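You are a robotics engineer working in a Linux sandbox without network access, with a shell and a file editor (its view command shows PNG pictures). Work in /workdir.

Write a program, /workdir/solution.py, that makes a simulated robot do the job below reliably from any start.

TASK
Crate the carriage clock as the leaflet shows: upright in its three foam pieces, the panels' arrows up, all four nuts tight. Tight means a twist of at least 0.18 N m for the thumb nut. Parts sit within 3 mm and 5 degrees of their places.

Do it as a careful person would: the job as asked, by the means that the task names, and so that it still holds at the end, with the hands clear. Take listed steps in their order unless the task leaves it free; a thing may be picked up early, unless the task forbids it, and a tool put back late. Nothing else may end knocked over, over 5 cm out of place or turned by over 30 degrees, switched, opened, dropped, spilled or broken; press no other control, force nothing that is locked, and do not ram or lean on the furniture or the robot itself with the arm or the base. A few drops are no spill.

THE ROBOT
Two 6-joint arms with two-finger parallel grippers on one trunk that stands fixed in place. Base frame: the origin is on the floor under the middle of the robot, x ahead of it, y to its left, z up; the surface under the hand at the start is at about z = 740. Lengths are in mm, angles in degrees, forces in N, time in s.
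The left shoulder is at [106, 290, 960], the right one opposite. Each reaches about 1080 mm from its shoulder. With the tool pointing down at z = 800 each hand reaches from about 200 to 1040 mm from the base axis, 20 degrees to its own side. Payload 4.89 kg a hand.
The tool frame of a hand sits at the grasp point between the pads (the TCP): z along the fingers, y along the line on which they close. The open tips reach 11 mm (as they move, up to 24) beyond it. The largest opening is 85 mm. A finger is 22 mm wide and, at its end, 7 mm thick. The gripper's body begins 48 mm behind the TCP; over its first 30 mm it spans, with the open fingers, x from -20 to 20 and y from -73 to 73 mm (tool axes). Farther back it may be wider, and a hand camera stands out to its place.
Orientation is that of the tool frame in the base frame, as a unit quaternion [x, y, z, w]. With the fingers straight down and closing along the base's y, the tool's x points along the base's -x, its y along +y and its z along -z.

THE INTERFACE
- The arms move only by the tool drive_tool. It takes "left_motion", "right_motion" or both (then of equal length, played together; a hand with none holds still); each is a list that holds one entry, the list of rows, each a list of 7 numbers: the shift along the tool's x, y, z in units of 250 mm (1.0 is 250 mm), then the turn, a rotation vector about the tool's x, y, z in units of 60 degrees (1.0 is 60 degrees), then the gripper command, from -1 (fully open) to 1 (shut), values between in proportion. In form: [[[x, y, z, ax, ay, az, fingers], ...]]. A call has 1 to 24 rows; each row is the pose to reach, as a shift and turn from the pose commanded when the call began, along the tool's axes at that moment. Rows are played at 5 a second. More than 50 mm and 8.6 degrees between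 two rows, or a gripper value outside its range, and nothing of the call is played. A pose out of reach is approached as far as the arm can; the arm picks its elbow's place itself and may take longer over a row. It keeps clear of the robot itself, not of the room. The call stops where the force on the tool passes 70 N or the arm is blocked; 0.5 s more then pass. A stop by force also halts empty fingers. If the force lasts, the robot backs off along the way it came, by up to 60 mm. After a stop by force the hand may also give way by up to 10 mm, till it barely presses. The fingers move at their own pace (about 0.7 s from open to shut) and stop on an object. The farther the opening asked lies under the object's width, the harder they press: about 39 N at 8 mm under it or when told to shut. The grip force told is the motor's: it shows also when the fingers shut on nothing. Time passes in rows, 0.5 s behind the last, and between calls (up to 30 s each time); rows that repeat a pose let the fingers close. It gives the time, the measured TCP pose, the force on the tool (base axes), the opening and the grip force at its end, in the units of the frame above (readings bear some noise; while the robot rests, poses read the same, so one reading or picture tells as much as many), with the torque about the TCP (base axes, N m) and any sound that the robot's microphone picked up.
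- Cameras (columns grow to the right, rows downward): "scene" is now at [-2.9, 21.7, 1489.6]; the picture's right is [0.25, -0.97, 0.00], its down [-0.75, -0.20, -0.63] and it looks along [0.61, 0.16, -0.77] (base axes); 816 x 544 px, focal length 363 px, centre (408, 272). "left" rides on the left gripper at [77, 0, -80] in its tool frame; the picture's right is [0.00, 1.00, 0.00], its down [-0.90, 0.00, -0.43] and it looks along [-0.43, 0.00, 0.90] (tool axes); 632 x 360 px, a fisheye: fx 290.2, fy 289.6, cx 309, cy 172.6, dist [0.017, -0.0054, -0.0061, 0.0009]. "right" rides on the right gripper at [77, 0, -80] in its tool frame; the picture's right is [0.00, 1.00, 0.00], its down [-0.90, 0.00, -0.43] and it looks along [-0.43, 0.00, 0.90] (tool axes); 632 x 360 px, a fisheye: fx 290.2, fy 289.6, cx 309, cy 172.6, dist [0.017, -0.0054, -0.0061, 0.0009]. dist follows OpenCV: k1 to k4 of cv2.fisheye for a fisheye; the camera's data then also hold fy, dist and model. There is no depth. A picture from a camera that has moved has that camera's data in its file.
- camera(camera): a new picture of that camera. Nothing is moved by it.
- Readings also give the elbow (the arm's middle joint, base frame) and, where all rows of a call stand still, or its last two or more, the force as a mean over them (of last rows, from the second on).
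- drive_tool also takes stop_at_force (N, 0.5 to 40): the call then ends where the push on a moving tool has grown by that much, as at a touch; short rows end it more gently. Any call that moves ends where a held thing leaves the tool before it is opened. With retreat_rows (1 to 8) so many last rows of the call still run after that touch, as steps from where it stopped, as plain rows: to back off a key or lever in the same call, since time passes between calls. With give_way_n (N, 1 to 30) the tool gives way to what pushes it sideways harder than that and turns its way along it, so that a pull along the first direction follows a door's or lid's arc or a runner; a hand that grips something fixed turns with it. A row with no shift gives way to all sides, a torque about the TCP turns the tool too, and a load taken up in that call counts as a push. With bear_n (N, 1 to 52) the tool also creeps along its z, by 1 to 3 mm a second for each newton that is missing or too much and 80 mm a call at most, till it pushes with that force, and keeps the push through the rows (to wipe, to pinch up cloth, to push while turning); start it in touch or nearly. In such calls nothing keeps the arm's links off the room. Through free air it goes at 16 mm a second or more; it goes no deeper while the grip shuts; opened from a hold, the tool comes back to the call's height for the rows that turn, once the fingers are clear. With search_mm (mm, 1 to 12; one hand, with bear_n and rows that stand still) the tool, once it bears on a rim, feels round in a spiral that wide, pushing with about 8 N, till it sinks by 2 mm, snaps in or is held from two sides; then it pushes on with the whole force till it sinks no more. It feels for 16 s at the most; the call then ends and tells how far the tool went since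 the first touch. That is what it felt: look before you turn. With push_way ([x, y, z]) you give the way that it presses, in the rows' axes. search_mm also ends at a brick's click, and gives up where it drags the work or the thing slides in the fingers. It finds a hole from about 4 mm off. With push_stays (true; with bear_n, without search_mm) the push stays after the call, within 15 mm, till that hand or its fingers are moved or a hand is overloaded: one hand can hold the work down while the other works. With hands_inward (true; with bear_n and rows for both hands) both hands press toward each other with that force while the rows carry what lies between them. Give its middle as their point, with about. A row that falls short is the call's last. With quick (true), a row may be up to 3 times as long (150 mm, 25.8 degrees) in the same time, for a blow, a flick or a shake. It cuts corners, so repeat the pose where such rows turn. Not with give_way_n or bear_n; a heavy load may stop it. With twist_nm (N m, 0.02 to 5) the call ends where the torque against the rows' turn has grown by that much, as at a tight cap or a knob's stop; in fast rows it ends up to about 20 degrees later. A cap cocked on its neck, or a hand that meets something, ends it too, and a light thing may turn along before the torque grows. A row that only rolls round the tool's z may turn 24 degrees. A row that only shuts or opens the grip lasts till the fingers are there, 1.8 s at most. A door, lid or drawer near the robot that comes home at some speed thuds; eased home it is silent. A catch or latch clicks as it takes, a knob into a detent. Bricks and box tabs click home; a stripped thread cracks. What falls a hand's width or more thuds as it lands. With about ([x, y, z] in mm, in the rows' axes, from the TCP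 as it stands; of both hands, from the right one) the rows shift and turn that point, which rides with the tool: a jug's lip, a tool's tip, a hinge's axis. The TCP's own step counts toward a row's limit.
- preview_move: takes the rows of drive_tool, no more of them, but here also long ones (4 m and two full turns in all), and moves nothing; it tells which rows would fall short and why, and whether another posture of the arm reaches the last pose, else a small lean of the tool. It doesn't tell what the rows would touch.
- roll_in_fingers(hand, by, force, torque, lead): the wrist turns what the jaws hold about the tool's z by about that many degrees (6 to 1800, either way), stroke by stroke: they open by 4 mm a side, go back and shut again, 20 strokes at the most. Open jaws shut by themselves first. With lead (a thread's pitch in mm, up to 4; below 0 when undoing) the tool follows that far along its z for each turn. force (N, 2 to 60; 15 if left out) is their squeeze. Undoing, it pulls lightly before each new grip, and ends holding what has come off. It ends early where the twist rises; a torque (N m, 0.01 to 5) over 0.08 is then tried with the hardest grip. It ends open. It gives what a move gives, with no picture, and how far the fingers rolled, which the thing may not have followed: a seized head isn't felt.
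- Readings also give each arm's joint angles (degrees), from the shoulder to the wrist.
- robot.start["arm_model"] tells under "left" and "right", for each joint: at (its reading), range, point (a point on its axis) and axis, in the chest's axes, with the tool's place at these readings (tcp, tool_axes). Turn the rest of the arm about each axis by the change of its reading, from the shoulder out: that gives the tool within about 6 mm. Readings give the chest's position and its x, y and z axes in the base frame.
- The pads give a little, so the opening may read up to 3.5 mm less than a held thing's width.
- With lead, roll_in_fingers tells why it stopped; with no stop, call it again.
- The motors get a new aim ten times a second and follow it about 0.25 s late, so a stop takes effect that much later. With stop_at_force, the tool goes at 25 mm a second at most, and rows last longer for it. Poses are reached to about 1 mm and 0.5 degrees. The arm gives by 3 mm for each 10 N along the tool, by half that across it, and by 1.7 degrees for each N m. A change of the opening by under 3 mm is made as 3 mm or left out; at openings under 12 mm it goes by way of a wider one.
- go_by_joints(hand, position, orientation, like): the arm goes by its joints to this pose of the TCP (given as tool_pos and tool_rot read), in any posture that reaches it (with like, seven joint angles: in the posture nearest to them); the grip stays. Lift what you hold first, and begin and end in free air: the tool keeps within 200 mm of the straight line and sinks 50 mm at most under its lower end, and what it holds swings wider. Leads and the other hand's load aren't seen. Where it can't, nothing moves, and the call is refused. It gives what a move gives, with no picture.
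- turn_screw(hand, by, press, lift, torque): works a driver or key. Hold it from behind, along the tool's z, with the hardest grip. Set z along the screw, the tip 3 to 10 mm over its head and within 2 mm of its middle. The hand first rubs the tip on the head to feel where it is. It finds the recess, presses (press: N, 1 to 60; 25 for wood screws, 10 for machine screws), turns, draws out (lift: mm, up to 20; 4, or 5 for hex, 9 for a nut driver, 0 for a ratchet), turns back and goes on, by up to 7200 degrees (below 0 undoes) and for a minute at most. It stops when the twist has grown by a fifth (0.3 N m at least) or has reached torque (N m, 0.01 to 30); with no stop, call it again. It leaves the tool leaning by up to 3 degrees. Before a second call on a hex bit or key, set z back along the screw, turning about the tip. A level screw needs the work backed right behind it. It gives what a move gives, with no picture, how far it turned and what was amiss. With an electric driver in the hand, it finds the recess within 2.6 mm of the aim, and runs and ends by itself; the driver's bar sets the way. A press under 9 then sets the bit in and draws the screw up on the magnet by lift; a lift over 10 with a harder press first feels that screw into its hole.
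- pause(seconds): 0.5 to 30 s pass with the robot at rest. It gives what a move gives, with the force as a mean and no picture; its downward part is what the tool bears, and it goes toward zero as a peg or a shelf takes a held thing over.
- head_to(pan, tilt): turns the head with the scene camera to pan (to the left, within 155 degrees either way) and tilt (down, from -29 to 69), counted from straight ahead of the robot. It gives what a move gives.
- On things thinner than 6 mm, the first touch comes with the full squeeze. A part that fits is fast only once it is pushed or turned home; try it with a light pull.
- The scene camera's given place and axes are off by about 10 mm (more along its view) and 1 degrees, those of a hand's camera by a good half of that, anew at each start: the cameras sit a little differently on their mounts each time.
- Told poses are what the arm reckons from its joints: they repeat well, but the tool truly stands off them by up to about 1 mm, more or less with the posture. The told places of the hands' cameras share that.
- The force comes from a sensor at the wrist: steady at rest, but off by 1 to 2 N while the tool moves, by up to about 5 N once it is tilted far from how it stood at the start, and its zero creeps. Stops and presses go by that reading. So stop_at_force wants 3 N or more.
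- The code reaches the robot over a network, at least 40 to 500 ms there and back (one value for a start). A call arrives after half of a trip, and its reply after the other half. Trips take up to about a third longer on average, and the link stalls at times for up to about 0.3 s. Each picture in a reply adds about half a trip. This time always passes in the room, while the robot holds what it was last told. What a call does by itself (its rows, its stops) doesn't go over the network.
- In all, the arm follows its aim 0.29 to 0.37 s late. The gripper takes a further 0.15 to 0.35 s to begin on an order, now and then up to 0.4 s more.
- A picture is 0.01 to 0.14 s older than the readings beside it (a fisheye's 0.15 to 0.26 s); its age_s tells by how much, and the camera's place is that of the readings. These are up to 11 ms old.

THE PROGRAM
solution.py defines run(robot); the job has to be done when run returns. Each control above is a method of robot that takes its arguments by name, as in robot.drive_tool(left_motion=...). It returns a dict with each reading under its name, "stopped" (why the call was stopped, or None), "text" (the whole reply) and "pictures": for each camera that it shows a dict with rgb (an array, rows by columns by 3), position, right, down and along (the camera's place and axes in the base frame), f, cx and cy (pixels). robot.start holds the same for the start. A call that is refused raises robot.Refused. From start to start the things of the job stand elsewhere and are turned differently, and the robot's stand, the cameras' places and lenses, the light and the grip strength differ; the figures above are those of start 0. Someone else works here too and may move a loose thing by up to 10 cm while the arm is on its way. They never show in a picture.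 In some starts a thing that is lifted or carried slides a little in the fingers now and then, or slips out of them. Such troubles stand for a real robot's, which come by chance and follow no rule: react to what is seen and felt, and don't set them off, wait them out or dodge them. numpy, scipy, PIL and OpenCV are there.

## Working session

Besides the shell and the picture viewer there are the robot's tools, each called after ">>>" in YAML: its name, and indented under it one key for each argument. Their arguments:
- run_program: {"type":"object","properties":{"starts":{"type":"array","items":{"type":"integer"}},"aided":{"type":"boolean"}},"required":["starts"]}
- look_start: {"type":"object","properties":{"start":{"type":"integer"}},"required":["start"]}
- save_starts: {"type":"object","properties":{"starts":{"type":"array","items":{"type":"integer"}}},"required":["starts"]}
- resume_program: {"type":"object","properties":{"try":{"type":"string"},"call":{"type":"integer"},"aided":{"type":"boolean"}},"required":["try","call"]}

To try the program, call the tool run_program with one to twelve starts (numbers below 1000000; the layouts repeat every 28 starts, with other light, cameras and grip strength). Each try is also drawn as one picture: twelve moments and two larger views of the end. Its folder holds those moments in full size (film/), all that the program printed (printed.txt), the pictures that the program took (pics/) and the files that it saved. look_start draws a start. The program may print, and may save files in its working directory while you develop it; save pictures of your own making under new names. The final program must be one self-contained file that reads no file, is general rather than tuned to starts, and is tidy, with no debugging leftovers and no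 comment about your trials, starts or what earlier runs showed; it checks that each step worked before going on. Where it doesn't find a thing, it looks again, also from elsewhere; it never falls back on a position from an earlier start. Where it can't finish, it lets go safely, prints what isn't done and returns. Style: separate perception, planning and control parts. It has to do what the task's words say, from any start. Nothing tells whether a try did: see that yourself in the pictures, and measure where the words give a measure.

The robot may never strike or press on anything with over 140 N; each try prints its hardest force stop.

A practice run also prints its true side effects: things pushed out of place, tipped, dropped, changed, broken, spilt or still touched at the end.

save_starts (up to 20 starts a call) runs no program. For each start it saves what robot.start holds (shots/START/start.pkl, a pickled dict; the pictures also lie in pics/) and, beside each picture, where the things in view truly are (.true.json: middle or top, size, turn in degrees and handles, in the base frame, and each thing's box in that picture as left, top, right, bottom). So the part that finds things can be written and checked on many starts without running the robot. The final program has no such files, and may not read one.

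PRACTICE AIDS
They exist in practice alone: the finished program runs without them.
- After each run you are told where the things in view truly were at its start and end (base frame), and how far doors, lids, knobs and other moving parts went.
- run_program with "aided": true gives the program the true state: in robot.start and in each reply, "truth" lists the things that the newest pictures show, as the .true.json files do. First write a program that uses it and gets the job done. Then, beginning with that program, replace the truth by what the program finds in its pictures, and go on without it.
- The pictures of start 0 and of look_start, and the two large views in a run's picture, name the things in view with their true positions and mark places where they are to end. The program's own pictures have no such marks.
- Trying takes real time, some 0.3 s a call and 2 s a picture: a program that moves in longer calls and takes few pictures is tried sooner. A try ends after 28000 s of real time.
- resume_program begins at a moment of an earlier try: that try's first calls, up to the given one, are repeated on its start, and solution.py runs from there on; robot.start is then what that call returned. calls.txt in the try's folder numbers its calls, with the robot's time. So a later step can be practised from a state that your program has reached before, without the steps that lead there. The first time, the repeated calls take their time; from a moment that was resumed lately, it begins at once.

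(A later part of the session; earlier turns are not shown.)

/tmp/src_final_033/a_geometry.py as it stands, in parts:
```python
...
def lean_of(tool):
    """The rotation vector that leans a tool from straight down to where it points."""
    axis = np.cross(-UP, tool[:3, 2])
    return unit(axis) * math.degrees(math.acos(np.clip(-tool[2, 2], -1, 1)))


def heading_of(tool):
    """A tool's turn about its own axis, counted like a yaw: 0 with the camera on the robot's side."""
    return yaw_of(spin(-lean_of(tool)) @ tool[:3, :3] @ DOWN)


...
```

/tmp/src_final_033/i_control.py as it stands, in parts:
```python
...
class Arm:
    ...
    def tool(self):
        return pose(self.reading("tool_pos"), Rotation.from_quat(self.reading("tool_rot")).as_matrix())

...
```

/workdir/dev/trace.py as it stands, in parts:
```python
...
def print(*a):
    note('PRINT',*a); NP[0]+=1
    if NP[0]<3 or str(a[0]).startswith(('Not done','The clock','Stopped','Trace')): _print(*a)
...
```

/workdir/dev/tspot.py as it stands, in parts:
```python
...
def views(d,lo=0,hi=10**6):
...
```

```bash
cd /workdir && awk '{print $1,$2,$4}' runs/033_start238/calls.txt | awk 'NR>440' | awk '{k=$3; if(k=="drive_tool")k="d"; if(k=="camera")k="c"; if(k=="roll_in_fingers"){printf "\n%s R@%s ",$1,$2} else printf "%s ",k}'; echo; dev/py - <<'EOF'
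from tspot import *
np.set_printoptions(suppress=True,precision=1)
for v in views('/workdir/runs/033_start238',470,760): print(v.n,v.side,v.tool[:3,3],'h%.0f l%.0f'%(heading_of(v.tool),np.linalg.norm(lean_of(v.tool))),end=' | ')
EOF
```

```text
d c d c d c d d d d d c d d d d c d d d c d c d d d c d d d c d c d d c d d d d c d d d c d d c d c d d d c d c d c d d d 
502 R@1238.0 d 
504 R@1303.8 
505 R@1338.3 d d c d d d d c d c d d d c d d d c d c d d d 
529 R@1473.0 d 
531 R@1539.3 
532 R@1574.8 d d c d d d c d c d d d c d d d c d d d d d c d c d d d c d c d c d d d 
569 R@1774.0 d 
571 R@1838.4 
572 R@1873.5 d d c d d c d d d c d d d c d c d d d c d d c d d d d d c d c d d d c d c d c d d d 
615 R@2088.1 d 
617 R@2153.4 
618 R@2195.2 
619 R@2197.5 
620 R@2199.8 d d d c d c d c d c d c d c d c d c d d d d d d d c d c d c d c d c d c d c d c d d d d d d d c d c d c d c d c d c d c d c d d d d d d d c d c d c d c d c d c d c d c d d d d d d d c d c d c d c d c d c d c d c d d d d d d d c d c d c d c d c d c d d c d c d d d d d d d c d c d c d c d c d c d d c d c d d d d d d d c d c d c d c d c d c d c d c d d d d d d d c d c d c d c d c d c d d 
471 r [724.5  94.6 954. ] h90 l0 | 477 r [725.4  94.4 967.5] h90 l0 | 482 l [683.5  95.3 971.8] h-0 l0 | 485 l [730.5 -95.7 861.5] h-85 l0 | 487 l [730.7 -94.8 807.9] h-85 l0 | 492 l [731.1 -93.9 954.3] h-85 l0 | 494 l [790.9  95.5 960.1] h-90 l0 | 496 l [790.8  96.5 949.5] h-90 l0 | 502 l [790.6  95.9 967.9] h-90 l0 | 507 r [683.7  96.2 969. ] h-0 l0 | 511 r [787.  -90.9 859.6] h90 l0 | 513 r [788.  -90.  807.4] h90 l0 | 518 r [788.1 -89.3 953.2] h90 l0 | 522 r [656.5  94.5 959.3] h-90 l0 | 524 r [656.5  96.1 948.2] h-90 l1 | 527 r [656.9  96.3 936.1] h-90 l0 | 532 r [657.1  95.4 967.5] h-90 l0 | 536 l [683.5  95.3 971.1] h-0 l0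 | 539 l [543.7 227.1 861.7] h-19 l0 | 541 l [543.9 228.7 807.7] h-18 l0 | 546 l [544.1 228.7 890.9] h-19 l0 | 548 l [789.8 163.7 962. ] h0 l0 | 550 l [789.4 163.5 950.5] h-0 l0 | 562 l [790.4 164.  983.9] h-13 l1 | 567 l [775.9 237.4 860.9] h-126 l0 | 569 l [776.  238.5 807.9] h-125 l0 | 573 l [776.  237.4 936.9] h-126 l0 | 578 l [791.4  27.6 960.7] h-15 l0 | 580 l [790.5  28.4 951.9] h-15 l0 | 592 l [788.3  24.  984.3] h-32 l0 | 596 l [564.6 119.5 859.9] h44 l15 | 598 l [574.8 129.9 808.9] h44 l15 | 602 l [583.5 137.6 938.2] h45 l15 | 606 l [624.2 322.7 793.3] h-45 l14 | 613 l [628.1 319.6 860.6] h-15 l0 | 615 l [627.5 320.4 808.4] h-15 l0 | 619 l [627.4 320.4 891.1] h-15 l0 | 621 l [656.  163.4 961.4] h13 l0 | 623 l [654.8 163.4 951.3] h13 l0 | 635 l [654.8 164.  983.4] h-16 l0 | 638 l [575.   51.  866.9] h-6 l11 | 642 l [570.7  39.3 860.9] h22 l16 | 646 l [565.5  51.2 859.7] h23 l15 | 648 l [577.7  55.8 809.1] h24 l15 | 652 l [588.9  60.3 933.2] h24 l15 | 656 l [625.3 302.3 793.3] h-45 l15 | 662 l [628.1 300.3 861.8] h0 l0 | 664 l [627.4 299.  807.6] h0 l0 | 668 l [627.7 299.6 891.1] h0 l0 | 670 l [651.4  27.7 960.7] h-1 l0 | 672 l [650.1  28.7 950.7] h-1 l0 | 687 l [ 702.1   28.  1009.6] h0 l0 | 689 l [ 642.3   77.5 1000.3] h-80 l0 | 691 l [ 583.    86.1 1020.1] h-40 l0 | 693 l [611.4  28.2 969. ] h0 l0 | 695 l [ 582.9  -29.3 1019.9] h40 l0 | 697 l [643.5 -21.4 999.4] h80 l0 | 699 l [ 651.7   28.5 1014.4] h67 l1 | 701 l [652.3  29.1 961.3] h67 l1 | 709 l [ 700.2   29.4 1010.1] h0 l0 | 711 l [ 642.6   78.  1000.4] h-80 l0 | 713 l [ 582.2   86.5 1019.9] h-40 l0 | 715 l [611.2  28.5 969.4] h0 l0 | 717 l [ 582.1  -28.2 1020.7] h40 l0 | 719 l [ 642.2  -20.1 1000.4] h80 l0 | 721 l [ 653.    26.5 1015.3] h-7 l2 | 723 l [652.6  27.2 960.1] h-7 l1 | 731 l [ 700.4   26.8 1009.5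] h0 l0 | 733 l [ 642.8   76.5 1000.2] h-80 l0 | 735 l [ 581.7   85.5 1019.5] h-40 l0 | 737 l [611.1  26.6 970.2] h-0 l1 | 739 l [ 582.1  -30.  1020.4] h40 l0 | 741 l [ 642.   -21.5 1000.2] h80 l0 | 743 l [ 652.3   26.7 1014.8] h12 l1 | 745 l [650.6  26.9 960. ] h12 l1 | 754 l [ 700.2   26.6 1009.8] h-0 l0 | 756 l [ 641.3   76.3 1000.3] h-80 l0 | 758 l [ 581.4   83.5 1019.5] h-40 l0 | 760 l [610.1  27.7 970. ] h0 l0 | 
```

```bash
cd /workdir && python3 - <<'EOF'
import cv2,numpy as np
ims=[]
for n in (638,642,646,648,652,656,662,664,668,670,672,693,699,701,723,745):
    im=cv2.imread('/workdir/runs/033_start238/pics/%d_left.png'%n)[70:300,190:430]; im=cv2.resize(im,None,fx=1.6,fy=1.6,interpolation=cv2.INTER_CUBIC); cv2.putText(im,str(n),(5,20),0,.7,(0,255,255),2); ims.append(im)
cv2.imwrite('/tmp/a.png',np.vstack([np.hstack(ims[i:i+4]) for i in (0,4,8,12)]))
EOF
sed -n 608,623p runs/033_start238/calls.txt | tr '\n' ';'; echo; sed -n 562,574p runs/033_start238/calls.txt | tr '\n' ';'; echo; grep -h "roll_" runs/02[5-8]*/log.txt | awk '{print}' | sed 's/.*t [0-9.]* \[\(.*\)\] F\[\(.*\)\] w \([0-9.]*\).*rolled.: \([0-9.]*\), .strokes.: \([0-9]*\).*/\1 | \2 | \4 \5/' | awk '{printf "%s z%s Fz%s r%s s%s;  ", "", $3,$7,$9,$10; if(NR%3==0) print ""}' | head -50
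```

```text
608 2015.0 s drive_tool;609 2015.2 s camera;610 2016.9 s drive_tool;611 2017.0 s camera;612 2019.2 s drive_tool;613 2021.6 s drive_tool;614 2023.0 s drive_tool;615 2088.1 s roll_in_fingers;616 2089.1 s drive_tool;617 2153.4 s roll_in_fingers;618 2195.2 s roll_in_fingers;619 2197.5 s roll_in_fingers;620 2199.8 s roll_in_fingers;621 2201.6 s drive_tool;622 2204.7 s drive_tool;623 2206.5 s drive_tool;
562 1681.3 s drive_tool;563 1681.5 s camera;564 1683.1 s drive_tool;565 1683.3 s camera;566 1685.5 s drive_tool;567 1688.0 s drive_tool;568 1706.7 s drive_tool;569 1774.0 s roll_in_fingers;570 1775.1 s drive_tool;571 1838.4 s roll_in_fingers;572 1873.5 s roll_in_fingers;573 1875.1 s drive_tool;574 1878.1 s drive_tool;
 z922.0 Fz-0.3 r1080.0 s7;   z922.6 Fz0.0 r900.0 s6;   z922.3 Fz-0.6 r201.0 s4;  
 z923.1 Fz-0.7 r1080.0 s7;   z923.8 Fz-1.3 r900.0 s6;   z923.3 Fz0.2 r182.0 s4;  
 z921.8 Fz-0.3 r1020.0 s7;   z923.0 Fz-0.4 r900.0 s6;   z922.5 Fz-0.6 r249.0 s4;  
 z923.4 Fz-0.7 r1030.0 s7;   z923.8 Fz-0.3 r900.0 s6;   z923.4 Fz-0.2 r234.0 s4;  
 z923.3 Fz0.5 r1060.0 s7;   z925.4 Fz0.4 r900.0 s6;   z925.3 Fz0.5 r203.0 s4;  
 z923.7 Fz0.4 r1080.0 s7;   z923.6 Fz0.9 r910.0 s6;   z923.7 Fz0.7 r198.0 s4;  
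 z923.7 Fz1.2 r1070.0 s7;   z924.7 Fz0.7 r900.0 s6;   z924.4 Fz0.8 r200.0 s4;  
 z922.6 Fz0.5 r1050.0 s7;   z922.8 Fz0.1 r900.0 s6;   z921.9 Fz-0.1 r199.0 s4;  
 z923.1 Fz0.0 r1060.0 s7;   z924.5 Fz0.5 r900.0 s6;   z924.5 Fz0.3 r199.0 s4;  
 z923.3 Fz0.9 r1050.0 s7;   z926.1 Fz0.6 r900.0 s6;   z925.7 Fz0.7 r224.0 s4;  
 z923.1 Fz-0.1 r1060.0 s7;   z922.7 Fz0.6 r900.0 s6;   z922.1 Fz-0.1 r213.0 s4;  
 z924.2 Fz0.0 r1050.0 s7;   z924.5 Fz-0.2 r900.0 s6;   z924.6 Fz0.0 r253.0 s4;  
 z922.8 Fz0.2 r1070.0 s7;   z924.3 Fz0.9 r900.0 s6;   z924.4 Fz-0.5 r201.0 s4;  
 z922.9 Fz0.0 r1040.0 s7;   z924.6 Fz0.2 r900.0 s6;   z924.3 Fz0.1 r226.0 s4;  
 z923.2 Fz0.1 r1080.0 s7;   z924.7 Fz0.7 r900.0 s6;   z924.5 Fz0.0 r201.0 s5;  
 z922.8 Fz-0.1 r1050.0 s7;   z922.6 Fz0.1 r900.0 s6;   z922.1 Fz0.0 r199.0 s4;  
 z922.3 Fz0.1 r1070.0 s7;   z923.5 Fz0.0 r900.0 s6;   z923.4 Fz-0.3 r199.0 s4;  
 z923.3 Fz0.0 r1040.0 s7;   z924.6 Fz-0.6 r900.0 s6;   z924.7 Fz-0.7 r225.0 s4;  
 z922.8 Fz-0.2 r1080.0 s7;   z922.1 Fz-0.2 r900.0 s6;   z921.8 Fz-0.1 r199.0 s4;  
 z923.4 Fz-0.1 r1060.0 s7;   z925.7 Fz-0.5 r900.0 s6;   z925.6 Fz-0.8 r251.0 s4;  
 z924.3 Fz-0.2 r1070.0 s7;   z924.3 Fz-0.2 r910.0 s6;   z923.7 Fz-0.2 r181.0 s4;  
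 z923.0 Fz0.2 r1050.0 s7;   z923.5 Fz0.0 r900.0 s6;   z923.4 Fz0.0 r200.0 s4;  
 z924.4 Fz0.2 r1080.0 s7;   z925.3 Fz-0.1 r900.0 s6;   z925.5 Fz0.2 r181.0 s4;  
 z924.1 Fz0.3 r1040.0 s7;   z924.3 Fz-0.6 r900.0 s6;   z924.2 Fz-0.1 r227.0 s4;  
 z924.2 Fz-0.2 r1050.0 s7;   z925.5 Fz0.6 r900.0 s6;   z925.1 Fz0.3 r202.0 s4;  
 z924.9 Fz-0.1 r1050.0 s7;   z926.1 Fz0.4 r900.0 s6;   z925.8 Fz0.5 r227.0 s4;  
 z921.7 Fz0.0 r1080.0 s7;   z921.5 Fz-0.4 r910.0 s6;   z920.7 Fz-0.4 r181.0 s4;  
 z918.3 Fz-0.6 r1080.0 s7;   z918.1 Fz-0.8 r720.0 s6;   z918.0 Fz-0.5 r307.0 s4;  
 z922.4 Fz-0.6 r1070.0 s7;   z923.6 Fz-0.8 r900.0 s6;   z923.7 Fz-0.5 r203.0 s4;  
 z924.6 Fz-0.1 r1060.0 s7;   z924.2 Fz-0.2 r900.0 s6;   z923.3 Fz-0.4 r209.0 s4;  
 z924.6 Fz-0.4 r1070.0 s7;   z925.1 Fz-0.4 r900.0 s6;   z925.2 Fz-0.3 r204.0 s4;  
```

View /tmp/a.png

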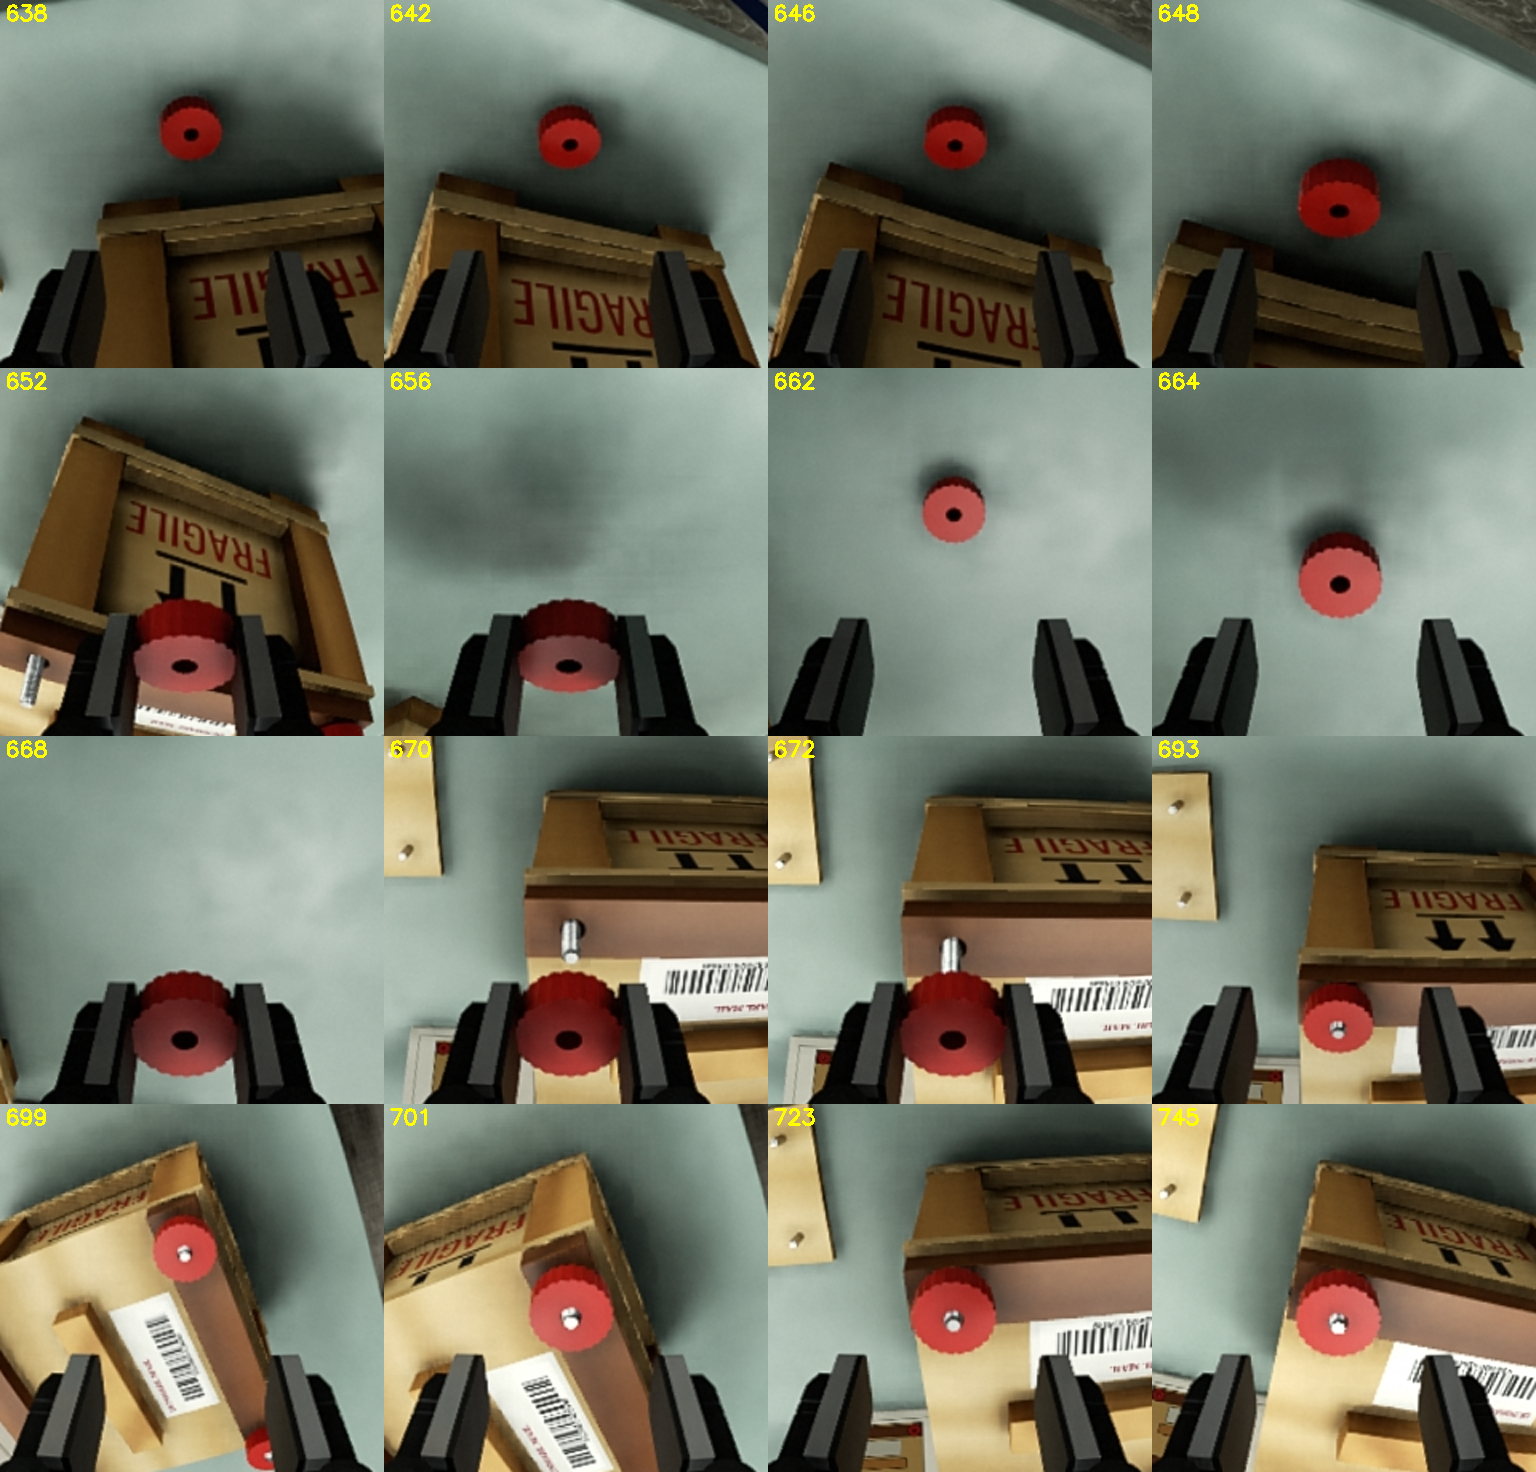

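```bash
cd /workdir; cat src/j_job.py
```

```text
from i_control import *


# ======================================================================
# Control: the job
# ======================================================================

PARKED = {"left": tool_pose((400, 700, 1080)), "right": tool_pose((400, -700, 1080))}
SURVEY_ROWS = ((400, 5), (510, 20), (640, 15), (780, 0))     # x and lean of the tool
SURVEY_Z, SURVEY_APART = 1060.0, 560.0
VIEWPOINTS = ((0, -50, 1010), (-80, 50, 1000), (-40, 90, 1020),      # heading, way back and z of the tool
              (0, 40, 970), (40, 90, 1020), (80, 50, 1000))
BEFORE_DIAL = tool_pose((0, -45, 190), 90)      # in the base's frame
THREAD_PITCH, NUT_TORQUE = 1.0, 0.3
MOST_ATTEMPTS = 12      # at one slot
MOST_TWIST = 2.8        # of a post on its rod
MOST_SLIP, MOST_TIP = 5.0, 3.5       # of a part in the fingers, on its way in
GROOVE_PECKS = (0, 1.1, -1.1, 0, 2.2, -2.2, 3.3, -3.3)       # across a groove, which has 1 mm to spare each way


class Setback(Exception):
    """A step that did not work; with a place, things there have to be looked for anew."""

    def __init__(self, reason, place=None):
        super().__init__(reason)
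        self.place = place


class Unfinished(Exception):
    """A step that did not work in several attempts."""


class Job:
    """Packs the crate, one hand at a time."""

    def __init__(self, robot):
        self.link = Link(robot)
        self.arms = {side: Arm(self.link, side) for side in PARKED}
        self.scene = Scene()
        self.planner = Planner(self.scene, {side: arm.chain for side, arm in self.arms.items()})
        self.slots = leaflet()
        self.arm = None         # the one at work
        self.surveys = 0

    @property
    def to_do(self):
        filled = [part.slot for part in self.scene.packed()]
        return [slot for slot in self.slots if slot not in filled]

    @property
    def side(self):
        return self.arm and self.arm.side

    def run(self):
        self.scene.begin(self.survey())
        self.search_bench("base")
        self.search_bench("post", rounds=1)
        attempts = Counter()
        while self.to_do:
            slot = self.to_do[0]
            if attempts[slot] == MOST_ATTEMPTS:
                raise Unfinished(f"the {slot.kind} could not be put in")
            if slot.kind == "top" and not attempts[slot]:
                self.square_posts()
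            attempts[slot] += 1
            try:
                self.pack(slot)
            except Setback as setback:
                print(f"{slot.kind}: {setback}")
                self.recover(setback, slot.kind)

    def finish(self):
        """Let go of what is held, and take the hands clear."""
        with contextlib.suppress(Setback, self.link.robot.Refused):
            if self.arm and self.arm.load:
                self.put_back()
            self.park()

    # ---------------------------------------------------------------- moving about

    def park(self):
        if self.arm:
            self.travel(PARKED[self.arm.side])
            self.arm = None

    def work_with(self, side):
        """Bring one arm to work with the other out of its way, and let it see for itself where the crate is."""
        if self.arm is not self.arms[side]:
            self.park()
            self.arm = self.arms[side]
            self.travel(self.planner.within_reach(side, tool_pose(self.scene.base.T[:3, 3] + (-40, 0, 230))))
            self.see_crate()

    def travel(self, goal):
        """Go over everything to a tool pose; the way down to it stops at a touch."""
        arm = self.arm
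        for _ in range(3):
            points = [arm.tool] + self.planner.route(arm.side, arm.tool, goal, arm.load)
            down = points[-2][2, 3] > goal[2, 3] + 1 and np.linalg.norm((goal - points[-2])[:2, 3]) < 3
            stopped = arm.move(*points[1:len(points) - down]) or down and arm.touch((goal, 40), force=5)
            if not stopped:
                return
            if stopped == FELL_SHORT:
                arm.rise(70)
                arm.unwind()
            elif LOAD_LEFT not in stopped:
                arm.rise(30)
                break
            if arm.load:
                self.see_load()
        raise Setback("the way was blocked", arm.tool[:3, 3])

    # ---------------------------------------------------------------- looking

    def survey(self):
        """Both hands take pictures all over the bench, each time from other places."""
        self.park()
        shift, heading = ((0, 0), (-100, 50), (50, -50))[self.surveys % 3]
        self.surveys += 1
        views = {arm: [] for arm in self.arms.values()}
        for column, y in enumerate((600, 390, 180)):
            for x, lean in SURVEY_ROWS[::-1 if column % 2 else 1]:
                paths = {}
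                for arm, offset, sign in zip(views, (0, -SURVEY_APART), (1, -1)):
                    tool = tool_pose((x, y + offset + shift, SURVEY_Z), sign * heading, (0, lean, 0))
                    paths[arm] = arm.legs([self.planner.within_reach(arm.side, tool)])[0]
                self.link.drive(paths)
                for arm in views:
                    views[arm].append(arm.look())
        self.link.drive({arm: arm.legs([PARKED[arm.side]])[0] for arm in views})
        return list(views.values())

    def search_bench(self, kind, rounds=3):
        """Survey the bench anew while things of a kind are missing."""
        for _ in range(rounds):
            if self.scene.lacking(kind):
                self.scene.search(sum(self.survey(), []), kind if kind != "base" else None)
        if not self.scene.base:
            raise Unfinished("the crate's base was not found")

    def look_around(self, place):
        """Pictures of a place from several sides."""
        views = []
        for heading, back, z in VIEWPOINTS:
            tool = at_height(tool_pose(place, heading) @ pose((back, 0, 0)), z + 70 * bool(self.arm.load))
            self.travel(self.planner.within_reach(self.arm.side, at_most(tool, self.planner.front)))
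            views.append(self.arm.look())
        return views

    def see_crate(self, view=None):
        """Find out where the crate stands; tells whether one view was enough."""
        if self.scene.track_crate([view or self.arm.look()], self.arm.load):
            return True
        views = self.look_around(self.scene.base.T[:3, 3])
        if not self.scene.track_crate(views, self.arm.load) and not self.scene.find_crate(views):
            raise Setback("the crate is not where it was")
        return False

    def see_load(self):
        """Find out how the held part lies in the fingers."""
        arm, hold = self.arm, HOLDS[self.arm.load.kind]
        view = arm.look()
        worth = self.scene.track_load(arm.load, view, hold.soft)
        if not (worth > GONE if hold.soft else abs(arm.opening - hold.width) < 4):
            kind, arm.load = arm.load.kind, None
            arm.set_opening(hold.openings[0])
            raise Setback(f"the {kind} left the fingers", arm.tool[:3, 3])
        return view

    # ---------------------------------------------------------------- handling

    def fetch(self, plan):
        """Go to a part, look at it closely, take it and lift it."""
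        self.work_with(plan.side)
        self.approach(plan)
        self.take(plan)
        self.lift(plan)

    def approach(self, plan):
        arm, part, views = self.arm, plan.part, []
        arm.ask_opening(plan.opening_in)
        self.travel(backed(plan.pick, HOVERS[0]))
        for hover in HOVERS:
            planned = plan.pick
            if views and arm.touch((backed(planned, hover), 40)):
                self.draw_back(plan, f"something lies over the {part.kind}")
            views.append(arm.look())
            seen = self.scene.track_crate(views) if part.sits_on else self.scene.track(part, views) > SEEN
            if not seen or self.scene.rules_out(part, views[-1]):
                self.draw_back(plan, f"the {part.kind} is not where it was")
            if max(gap(planned, plan.pick)) > 6:
                arm.move(backed(arm.tool, HOVERS[0] + 5 - hover), step=15)
                raise Setback(f"the {part.kind} lies otherwise than planned")

    def take(self, plan):
        arm, part, hold = self.arm, plan.part, HOLDS[plan.part.kind]
        arm.touch((backed(plan.pick, 30), 6), (backed(plan.pick, 12), 20), (plan.pick, 3))
        short = twist_between(plan.pick, arm.tool)
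        note("  short", short)  # dev
        if np.linalg.norm(short[:3]) > 4:
            self.draw_back(plan, f"the fingers did not get to the {part.kind}")
        arm.set_opening(hold.width if hold.soft else 0)
        if abs(arm.opening - hold.width) > 4:
            arm.set_opening(plan.opening_in)
            self.draw_back(plan, f"the fingers did not close on the {part.kind}")
        in_hand = inv(plan.grasp.T @ twist_pose(short * (1, 0, 1, 0, 1, 0)))
        arm.load = Body(part.kind, in_hand, True, HELD_SHAPES.get(part.kind))
        self.taken_from = arm.tool @ in_hand

    def lift(self, plan):
        """Lift what was taken over everything, unless something else hangs on it."""
        arm, part, start = self.arm, plan.part, self.arm.tool
        in_rack = part.kind == "panel" and set_down(part.kind, part.T[None])[1][0]
        free = stood_up(part.T) @ inv(part.T) @ start if in_rack else shifted(start, self.planner.way_out(part))
        over = self.planner.lifted(arm.side, free, arm.load, Skyline(self.scene.without(part)))
        way = [(free, 2)] * (gap(start, free)[0] > 1) + [(shifted(free, UP * 40) if over is None else over, 30)]
        stopped = arm.touch(*way, force=HOLDS[part.kind].lift)
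        if stopped and stopped != FELL_SHORT and LOAD_LEFT not in stopped:
            arm.touch((start, 4), force=8)
            arm.set_opening(plan.opening_in)
            arm.load = None
            self.draw_back(plan, f"the {part.kind} is caught")
        self.scene.bodies.remove(part)
        self.see_load()

    def draw_back(self, plan, reason):
        """Take the open hand away from a part, which is then looked for anew and taken otherwise."""
        self.planner.failed_picks.append(plan.pick)
        behind = -(inv(plan.pick) @ self.arm.tool)[2, 3]
        self.arm.move(backed(self.arm.tool, np.clip(HOVERS[0] - behind, 5, 70)), step=15)
        raise Setback(reason, plan.part.centre)

    def let_go(self, opening):
        """Open the hand and lift it off; gives the part as a body of the scene."""
        arm = self.arm
        part = Body(arm.load.kind, arm.tool @ arm.load.T)
        arm.set_opening(opening)
        arm.load = None
        self.scene.bodies.append(part)
        arm.move(shifted(arm.tool, UP * 25), shifted(arm.tool, UP * 60), step=15)
        return part

    def stand_on_bench(self, plan):
        arm = self.arm
        self.travel(shifted(plan.goal @ inv(arm.load.T), UP * 25))
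        self.see_load()
        goal = plan.goal @ inv(arm.load.T)
        arm.touch((shifted(goal, UP * 10), 5), (shifted(goal, -UP * 6), 1.5), force=3)
        note("  stands", (arm.tool - goal)[:3, 3])  # dev
        part = self.let_go(plan.opening_out)
        part.T = set_down(part.kind, plan.goal[None])[0][0]

    def put_back(self):
        """Return the held part to where it was taken."""
        arm = self.arm
        goal = self.taken_from @ inv(arm.load.T)
        arm.move(*self.planner.route(arm.side, arm.tool, shifted(goal, UP * 60), arm.load))
        arm.touch((shifted(goal, UP * 12), 20), (shifted(goal, -UP * 3), 1.5))
        self.let_go(HOLDS[arm.load.kind].openings[-1])

    # ---------------------------------------------------------------- putting in

    def aim(self, plan, in_slot=pose()):
        """The tool's pose when the held part is in its slot, or at a pose in the slot's frame."""
        slot = plan.slot
        return self.scene.base.T @ shifted(slot.T, (*slot.bias, 0)) @ in_slot @ plan.goal @ inv(self.arm.load.T)

    def line_up(self, plan):
        """Bring the held part from over the rods to just over its slot, by pictures that show both."""
        arm, slot = self.arm, plan.slot
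        self.travel(shifted(self.aim(plan), UP * (slot.over_rods + 22)))
        for look in range(4):
            view = self.see_load()
            if slot.kind != "top" and not self.see_crate(view):
                self.travel(shifted(self.aim(plan), UP * (slot.over_rods + 22)))
                continue
            goal = shifted(self.aim(plan), UP * (slot.entry + 11))
            off = np.linalg.norm((goal - arm.tool)[:2, 3]) + gap(goal, arm.tool)[1]
            note("  off", off, (goal - arm.tool)[:3, 3])  # dev
            if abs(arm.tool[2, 3] - goal[2, 3]) < 5 and (off < 2.5 or look >= 2):
                return
            if arm.touch((at_height(goal, max(arm.tool[2, 3] - 3, goal[2, 3] + 6)), 4), (goal, 40), force=5):
                arm.rise(20)
                break
        self.see_load()
        raise Setback(f"something is in the {slot.kind}'s way", self.scene.base.T[:3, 3])

    def lower(self, slot, goal):
        """Lower the held part, slowly at first and past each ledge; tells how far over the goal it stopped."""
        arm, end = self.arm, slot.release or -2.5
        level, borne = arm.tool[2, 3] - goal[2, 3], arm.push + 0.7 * slot.push
        for rim in (level, *slot.ledges, 2):
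            over, under = np.clip((rim + 4, rim - 4 - slot.push / 3), end, level)
            stretches = (shifted(goal, UP * over), 40), (shifted(goal, UP * under), 1.5)
            if under < level and (arm.touch(*stretches, force=slot.push) or arm.push > borne):
                break
            level = under
        note("  height", arm.tool[2, 3] - goal[2, 3])  # dev
        return arm.tool[2, 3] - goal[2, 3]

    def slide_in(self, plan, goal):
        """Lower the held part to its seat, pecking round for the way where it sticks; tells whether it got there."""
        arm, slot, stuck_at, lowest = self.arm, plan.slot, math.inf, goal[2, 3] - MOST_SLIP
        for _ in range(10):
            if self.lower(slot, goal) < slot.near:
                return True
            self.see_load()
            goal = at_height(goal, self.aim(plan)[2, 3])
            height = arm.tool[2, 3] - goal[2, 3]
            if height < slot.near:
                return True
            if goal[2, 3] < lowest or gap(goal, self.aim(plan))[1] > MOST_TIP:
                return False
            if height > stuck_at - 1.5:
                bottom = max(height - 3 - slot.push / 2, -2.5)
                ways = [shifted(goal, self.scene.base.T[:3, :3] @ aside + UP * bottom) for aside in slot.asides]
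                found = arm.peck(ways, slot.push, 1.5, height - bottom - 2.5)
                if found is None:
                    return height < slot.near + 4
                goal, height = at_height(ways[found], goal[2, 3]), math.inf
            stuck_at = height
        return False

    def start_panel(self, plan):
        """Feel one lower corner of a panel into its groove, then the other; gives the tool's pose at the seat."""
        arm, top = self.arm, plan.slot.entry
        tilted = {end: self.aim(plan, panel_by_corner(end, 0, 0, top, 6)) for end in (1, -1)}
        end = min(tilted, key=lambda end: self.planner.awkward(arm.side, tilted[end]))

        def by_corner(*where):
            return self.aim(plan, panel_by_corner(end, *where))

        arm.touch((by_corner(-2, 0, top + 4, 6), 2.5))
        first = arm.peck([by_corner(-2, aside, top - 5, 6) for aside in GROOVE_PECKS], 3.5, 0.7, 2)
        if first is None:
            return None
        aside = GROOVE_PECKS[first]
        arm.touch((by_corner(0.1, aside, top - 5, 4), 1.2), force=7)
        ways = [(0.1 + 0.15 * k, aside, top - 12, 4, across / 2) for k, across in enumerate(GROOVE_PECKS)]
        second = arm.peck([by_corner(*way) for way in ways], 3.5, 0.7, 2)
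        if second is None:
            return None
        outward, swing = ways[second][0] / 2, ways[second][4]
        arm.touch((by_corner(outward, aside, top - 12, 0, swing), 1.5), force=plan.slot.push)
        return by_corner(outward, aside, 0, 0, swing)

    def start_nut(self, slot, goal):
        """Set a nut on its rod, feeling round for it where it bears; tells whether it got on."""
        arm = self.arm
        self.lower(slot, goal)
        for width in (2, 3, 4):
            if arm.tool[2, 3] - goal[2, 3] > 10:
                arm.feel_in(width)
        return arm.tool[2, 3] - goal[2, 3] <= 10

    def insert(self, plan):
        """Bring the held part to its seat, or as near to it as it goes if it can't be drawn out again."""
        arm, slot = self.arm, plan.slot
        for _ in range(1 if slot.kind == "post" else 2):
            self.line_up(plan)
            goal = self.start_panel(plan) if slot.kind == "panel" else self.aim(plan)
            if goal is not None and (self.start_nut(slot, goal) if slot.kind == "nut" else self.slide_in(plan, goal)):
                return
            over = at_height(arm.tool, self.aim(plan)[2, 3] + slot.over_rods + 22)
            if all(arm.touch((over, 20), force=slot.push + 3) for _ in range(4)):
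                return
        raise Setback(f"the {slot.kind} did not go in", self.scene.base.T[:3, 3])

    def run_down(self):
        """Turn a nut that sits on its rod until it is tight; tells whether it got so."""
        arm = self.arm
        for call in range(5):
            reply = arm.roll(1080, THREAD_PITCH, NUT_TORQUE)
            if TIGHT in (reply["stopped"] or ""):
                return True
            if not call:
                arm.rise(2.5)
        return False

    def check(self, part, slot):
        """Look whether a part that was let go sits in its slot; in doubt, from several sides."""
        scene, views = self.scene, [self.arm.look()]
        if slot.kind == "clock":
            self.travel(self.planner.within_reach(self.side, scene.base.T @ BEFORE_DIAL))
            views.append(self.arm.look())
        if not (scene.seat(part, slot, views) or scene.seat(part, slot, views + self.look_around(scene.base.centre))):
            slot.widen()
            raise Setback(f"the {slot.kind} does not sit right", scene.base.centre)

    # ---------------------------------------------------------------- the steps

    def choose(self, slot):
        """The next move toward filling a slot; what lies in the crate is taken out first."""
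        if not self.scene.loose(slot.kind):
            self.search_bench(slot.kind, rounds=1)
        self.scene.steady()
        parts, inside = self.scene.loose(slot.kind), self.planner.in_the_way()
        if not parts:
            self.scene.doubted.clear()
            raise Setback(f"no {slot.kind} was found")
        others, own = [part for part in inside if part not in parts], [part for part in inside if part in parts]
        plan = (others and self.planner.by_way_of_bench(others, self.side)[1]
                or own and self.planner.next_move(own, slot, self.side)
                or self.planner.next_move(parts, slot, self.side))
        if not plan:
            self.scene.doubt(parts[0])
            raise Setback(f"no way was found to take the {slot.kind}", parts[0].centre)
        return plan

    def pack(self, slot):
        """One attempt at filling a slot, or one move on the way to that."""
        plan = self.choose(slot)
        self.fetch(plan)
        if not plan.slot:
            self.stand_on_bench(plan)
            return
        self.insert(plan)
        fast = slot.kind != "nut" or self.run_down()
        part = self.let_go(plan.opening_out)
        if not fast:
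            raise Setback("the nut does not get tight", part.centre)
        self.check(part, slot)
        if slot.kind == "collar":
            self.centre_collar(1.25)

    def straighten(self, plan, lift):
        """Take hold of a packed part that is a little off its place, and set it right."""
        self.work_with(plan.side)
        arm, part = self.arm, plan.part
        self.approach(plan)
        note("  straighten", twist_between(part.slot.T, part.T))  # dev
        self.take(plan)
        part.T = part.slot.T
        goal, arm.load = part.world @ inv(arm.load.T), None
        arm.move(shifted(arm.tool, UP * lift), shifted(goal, UP * lift), goal, step=2)
        arm.set_opening(plan.opening_in)
        arm.rise(70)

    def centre_collar(self, allowed):
        """Move a collar that juts out so far that the posts may catch on it."""
        for collar in self.scene.packed("collar") * 3:
            note("  overhang", overhang(collar), twist_between(collar.slot.T, collar.T))  # dev
            plan = overhang(collar) > allowed and self.planner.in_place(collar, self.side)
            if not plan:
                return
            with contextlib.suppress(Setback):
                self.straighten(plan, lift=6)
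                self.see_crate()

    def square_posts(self):
        """Turn back the posts that the panels have twisted on their rods."""
        for _ in range(5):
            with contextlib.suppress(Setback):
                self.scene.track_crate(self.look_around(self.scene.base.T[:3, 3]))
                post = max(self.scene.packed("post"), key=twist)
                note("  twists", np.array([twist_between(p.slot.T, p.T)[5] for p in self.scene.packed("post")]))  # dev
                plan = twist(post) > MOST_TWIST and self.planner.in_place(post, self.side)
                if not plan:
                    return
                self.straighten(plan, lift=0)

    def recover(self, setback, kind):
        """Free the hand, and look anew at the place where a step failed; a shifted cradle means starting over."""
        scene = self.scene
        if self.arm and self.arm.load:
            self.put_back()
        if setback.place is not None:
            with contextlib.suppress(Setback):
                self.work_with(self.planner.side_for(setback.place, self.side))
                views = self.look_around(setback.place)
                at_crate = np.linalg.norm((setback.place - scene.base.centre)[:2]) < 120 and scene.track_crate(views)
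                scene.search(views, kind)
                if at_crate and scene.cradle_shifted(views):
                    scene.unpack(*scene.packed())
                elif at_crate and kind == "post":
                    self.centre_collar(0.8)


def run(robot):
    job = Job(robot)
    try:
        job.run()
    except Exception as trouble:
        print(f"Stopped: {trouble}.")
        if not isinstance(trouble, Unfinished): print(traceback.format_exc()[-1500:])  # dev
    job.finish()
    print("Not done: " + ", ".join(slot.kind for slot in job.to_do) if job.to_do else "The clock is crated.")
```

```bash
cd /workdir; ls -t | head -20; ls -td runs/* tries/* 2>/dev/null | head -20; wc -l src/*.py solution.py
```

```text
runs
solution.py
shots
dev
__pycache__
src
pics
start0
runs/033_start238
runs/033_start233
runs/033_start236
runs/033_start231
runs/033_start228
runs/033_start227
runs/032_start199
runs/030_start199
runs/030_start197
runs/030_start202
runs/030_start198
runs/030_start206
runs/030_start221
runs/029_start217
runs/029_start211
runs/029_start212
runs/029_start215
runs/029_start216
runs/029_start207
runs/028_start172
   155 src/a_geometry.py
   239 src/b_shapes.py
   401 src/c_camera.py
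   359 src/d_finding.py
   282 src/e_scene.py
    92 src/f_reach.py
   142 src/g_grasps.py
   369 src/h_planner.py
   158 src/i_control.py
   487 src/j_job.py
  2658 solution.py
  5342 total
```

```bash
cd /workdir; cat src/i_control.py; cat runs/033_start238/printed.txt; grep -n "roll_in" -B6 -A8 runs/033_start238/calls.txt | tail -90 | cut -c1-260
```

```text
from h_planner import *


# ======================================================================
# Control: the arms
# ======================================================================

ROWS_PER_CALL = 20
FELL_SHORT, LOAD_LEFT, TIGHT = "the arm fell short", "held thing left", "torque asked for"


class Link:
    """The robot's calls, and its newest readings."""

    def __init__(self, robot):
        self.robot = robot
        self.readings = dict(robot.start)

    def call(self, name, **arguments):
        reply = getattr(self.robot, name)(**arguments)
        self.readings.update(reply)
        return reply

    def drive(self, paths, **options):
        """Play a list of tool poses for one arm or each of both; tells why it stopped early, if it did."""
        count = max(map(len, paths.values()))
        for part in np.array_split(np.arange(count), -(-count // ROWS_PER_CALL)):
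            pieces = {arm: [path[min(k, len(path) - 1)] for k in part] for arm, path in paths.items()}
            motions = {f"{arm.side}_motion": [arm.rows(piece)] for arm, piece in pieces.items()}
            slight = {arm: gap(arm.commanded, piece[-1])[0] < 25 for arm, piece in pieces.items()}
            stopped = self.call("drive_tool", **motions, **options)["stopped"]
            if "bear_n" in options:
                return stopped
            for arm, piece in pieces.items():
                short = gap(arm.tool, piece[-1])
                arm.aim = piece[-1] if slight[arm] and not stopped and max(short) < 3.5 else None
                stopped = stopped or (FELL_SHORT if max(short) > 9 else None)
            if stopped:
                return stopped
        return None


class Arm:
    """One arm with its gripper and camera."""

    def __init__(self, link, side):
        self.link, self.side = link, side
        start = link.readings
        self.chain = Chain(start["arm_model"][side], pose(start["chest position"], np.transpose(start["chest axes"])))
        self.posture = list(self.reading("joint angles"))
        self.mount = Mount()
        self.grip = -1.0
        self.load = None
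        self.aim = None

    def reading(self, name):
        return self.link.readings[f"{self.side}_{name}"]

    @property
    def tool(self):
        return pose(self.reading("tool_pos"), Rotation.from_quat(self.reading("tool_rot")).as_matrix())

    @property
    def commanded(self):
        """The pose from which rows count: after a short move its aim, which the tool follows only roughly."""
        return self.tool if self.aim is None else self.aim

    @property
    def opening(self):
        return float(self.reading("grip_width"))

    @property
    def push(self):
        """How hard the tool bears down, but for the sensor's offset."""
        return float(self.reading("force")[2])

    def rows(self, path):
        """Rows for drive_tool; a step that is too long for one row is cut short, and made up by the next."""
        rows, last = [], self.commanded
        for goal in path:
            distance, angle = gap(last, goal)
            last = blend(last, goal, 1 / max(1.0, distance / 49.5, angle / 8.5))
            step = inv(self.commanded) @ last
            rows.append([*map(float, step[:3, 3] / 250), *map(float, rotvec_of(step) / 60), self.grip])
        return rows

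    def legs(self, waypoints, step=44.0):
        return [leg(start, goal, self.chain.turn_between(start, goal), step)
                for start, goal in zip([self.tool, *waypoints], waypoints)]

    def move(self, *waypoints, step=44.0, **options):
        """Move along straight legs, as many of them in a call as fit."""
        legs = self.legs(waypoints, step)
        while legs:
            path = legs.pop(0)
            while legs and len(path) + len(legs[0]) <= ROWS_PER_CALL:
                path += legs.pop(0)
            stopped = self.link.drive({self: path}, **options)
            if stopped:
                return stopped
        return None

    def touch(self, *stretches, force=4.0):
        """Move along stretches (goal, mm a row) until the last goal or a touch."""
        path = [self.commanded]
        for goal, step in stretches:
            start, (distance, angle) = path[-1], gap(path[-1], goal)
            count = max(1, math.ceil(distance / step), math.ceil(angle / 6))
            path += [blend(start, goal, k / count) for k in range(1, count + 1)]
        return self.link.drive({self: path[1:]}, stop_at_force=force)

    def peck(self, goals, force, step, slack):
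        """Go down to some poses in turn, each from just over the last touch; tells which is the first it gets near."""
        level = self.tool[2, 3]
        for k, goal in enumerate(goals):
            over = [(at_height(tool, level + 2.5), 2.5) for tool in (self.commanded, goal)]
            self.touch(*over, (goal, step), force=force)
            if self.tool[2, 3] > goal[2, 3] + slack and (not k or self.tool[2, 3] > level + 1):
                self.touch((goal, step), force=force)      # a rub can pass for a touch where the way turns
            level = min(level, self.tool[2, 3])
            note("  peck", self.tool[2, 3] - goal[2, 3])  # dev
            if level < goal[2, 3] + slack:
                return k
        return None

    def unwind(self):
        """Go by the joints to the middle of the arm's reach, into the posture of the start."""
        self.aim = None
        with contextlib.suppress(self.link.robot.Refused):
            self.link.call("go_by_joints", hand=self.side, position=(self.chain.home + UP * 80).tolist(),
                           orientation=Rotation.from_matrix(DOWN).as_quat().tolist(), like=self.posture)

    def rise(self, height, step=20.0):
        return self.move(shifted(self.tool, UP * height), step=step)

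    def feel_in(self, width, force=8.0):
        """Bear down on a rim and feel round for the hole."""
        self.aim = None
        self.link.drive({self: [self.tool] * 2}, bear_n=force, search_mm=width, push_way=(-self.tool[2, :3]).tolist())

    def ask_opening(self, opening):
        """Set the opening that the fingers take with the next move."""
        self.grip = float(np.clip(1 - 2 * opening / 85.0, -1, 1))

    def set_opening(self, opening):
        self.ask_opening(opening)
        if self.link.drive({self: [self.commanded] * 2}):
            self.link.drive({self: [self.commanded] * 2})

    def roll(self, angle, pitch, torque):
        self.aim = None
        reply = self.link.call("roll_in_fingers", hand=self.side, by=angle, lead=pitch, torque=torque)
        self.ask_opening(self.opening)
        return reply

    def look(self):
        picture = self.link.call("camera", camera=self.side)["pictures"][self.side]
        return View(picture, self.mount, self.tool, self.opening)
post: the post lies otherwise than planned
nut: the nut lies otherwise than planned
nut: the nut lies otherwise than planned
nut: the nut does not get tight
nut: the nut is caught
nut: the nut is caught
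nut: the nut is caught
nut: the nut is caught
nut: the nut is caught
nut: the nut is caught
nut: the nut is caught
nut: the nut is caught
Stopped: the nut could not be put in.
Not done: nut
496-496 1164.3 s camera
497-497 1166.0 s drive_tool
498-498 1166.1 s camera
499-499 1168.2 s drive_tool
500-500 1170.6 s drive_tool
501-501 1172.1 s drive_tool
502:502 1238.0 s roll_in_fingers
503-503 1239.0 s drive_tool
504:504 1303.8 s roll_in_fingers
505:505 1338.3 s roll_in_fingers
506-506 1339.7 s drive_tool
507-507 1342.7 s drive_tool
508-508 1343.0 s camera
509-509 1346.2 s drive_tool
510-510 1350.8 s drive_tool
511-511 1352.6 s drive_tool
512-512 1356.4 s drive_tool
513-513 1356.6 s camera
--
523-523 1381.0 s camera
524-524 1382.5 s drive_tool
525-525 1382.7 s camera
526-526 1384.7 s drive_tool
527-527 1387.7 s drive_tool
528-528 1406.5 s drive_tool
529:529 1473.0 s roll_in_fingers
530-530 1474.1 s drive_tool
531:531 1539.3 s roll_in_fingers
532:532 1574.8 s roll_in_fingers
533-533 1576.4 s drive_tool
534-534 1579.4 s drive_tool
535-535 1579.5 s camera
536-536 1611.4 s drive_tool
537-537 1615.5 s drive_tool
538-538 1619.9 s drive_tool
539-539 1620.1 s camera
540-540 1623.2 s drive_tool
--
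563-563 1681.5 s camera
564-564 1683.1 s drive_tool
565-565 1683.3 s camera
566-566 1685.5 s drive_tool
567-567 1688.0 s drive_tool
568-568 1706.7 s drive_tool
569:569 1774.0 s roll_in_fingers
570-570 1775.1 s drive_tool
571:571 1838.4 s roll_in_fingers
572:572 1873.5 s roll_in_fingers
573-573 1875.1 s drive_tool
574-574 1878.1 s drive_tool
575-575 1878.3 s camera
576-576 1899.5 s drive_tool
577-577 1903.5 s drive_tool
578-578 1903.7 s camera
579-579 1905.5 s drive_tool
580-580 1925.9 s drive_tool
--
609-609 2015.2 s camera
610-610 2016.9 s drive_tool
611-611 2017.0 s camera
612-612 2019.2 s drive_tool
613-613 2021.6 s drive_tool
614-614 2023.0 s drive_tool
615:615 2088.1 s roll_in_fingers
616-616 2089.1 s drive_tool
617:617 2153.4 s roll_in_fingers
618:618 2195.2 s roll_in_fingers
619:619 2197.5 s roll_in_fingers
620:620 2199.8 s roll_in_fingers
621-621 2201.6 s drive_tool
622-622 2204.7 s drive_tool
623-623 2206.5 s drive_tool
624-624 2206.6 s camera
625-625 2210.3 s drive_tool
626-626 2210.6 s camera
627-627 2213.3 s drive_tool
628-628 2213.5 s camera
```

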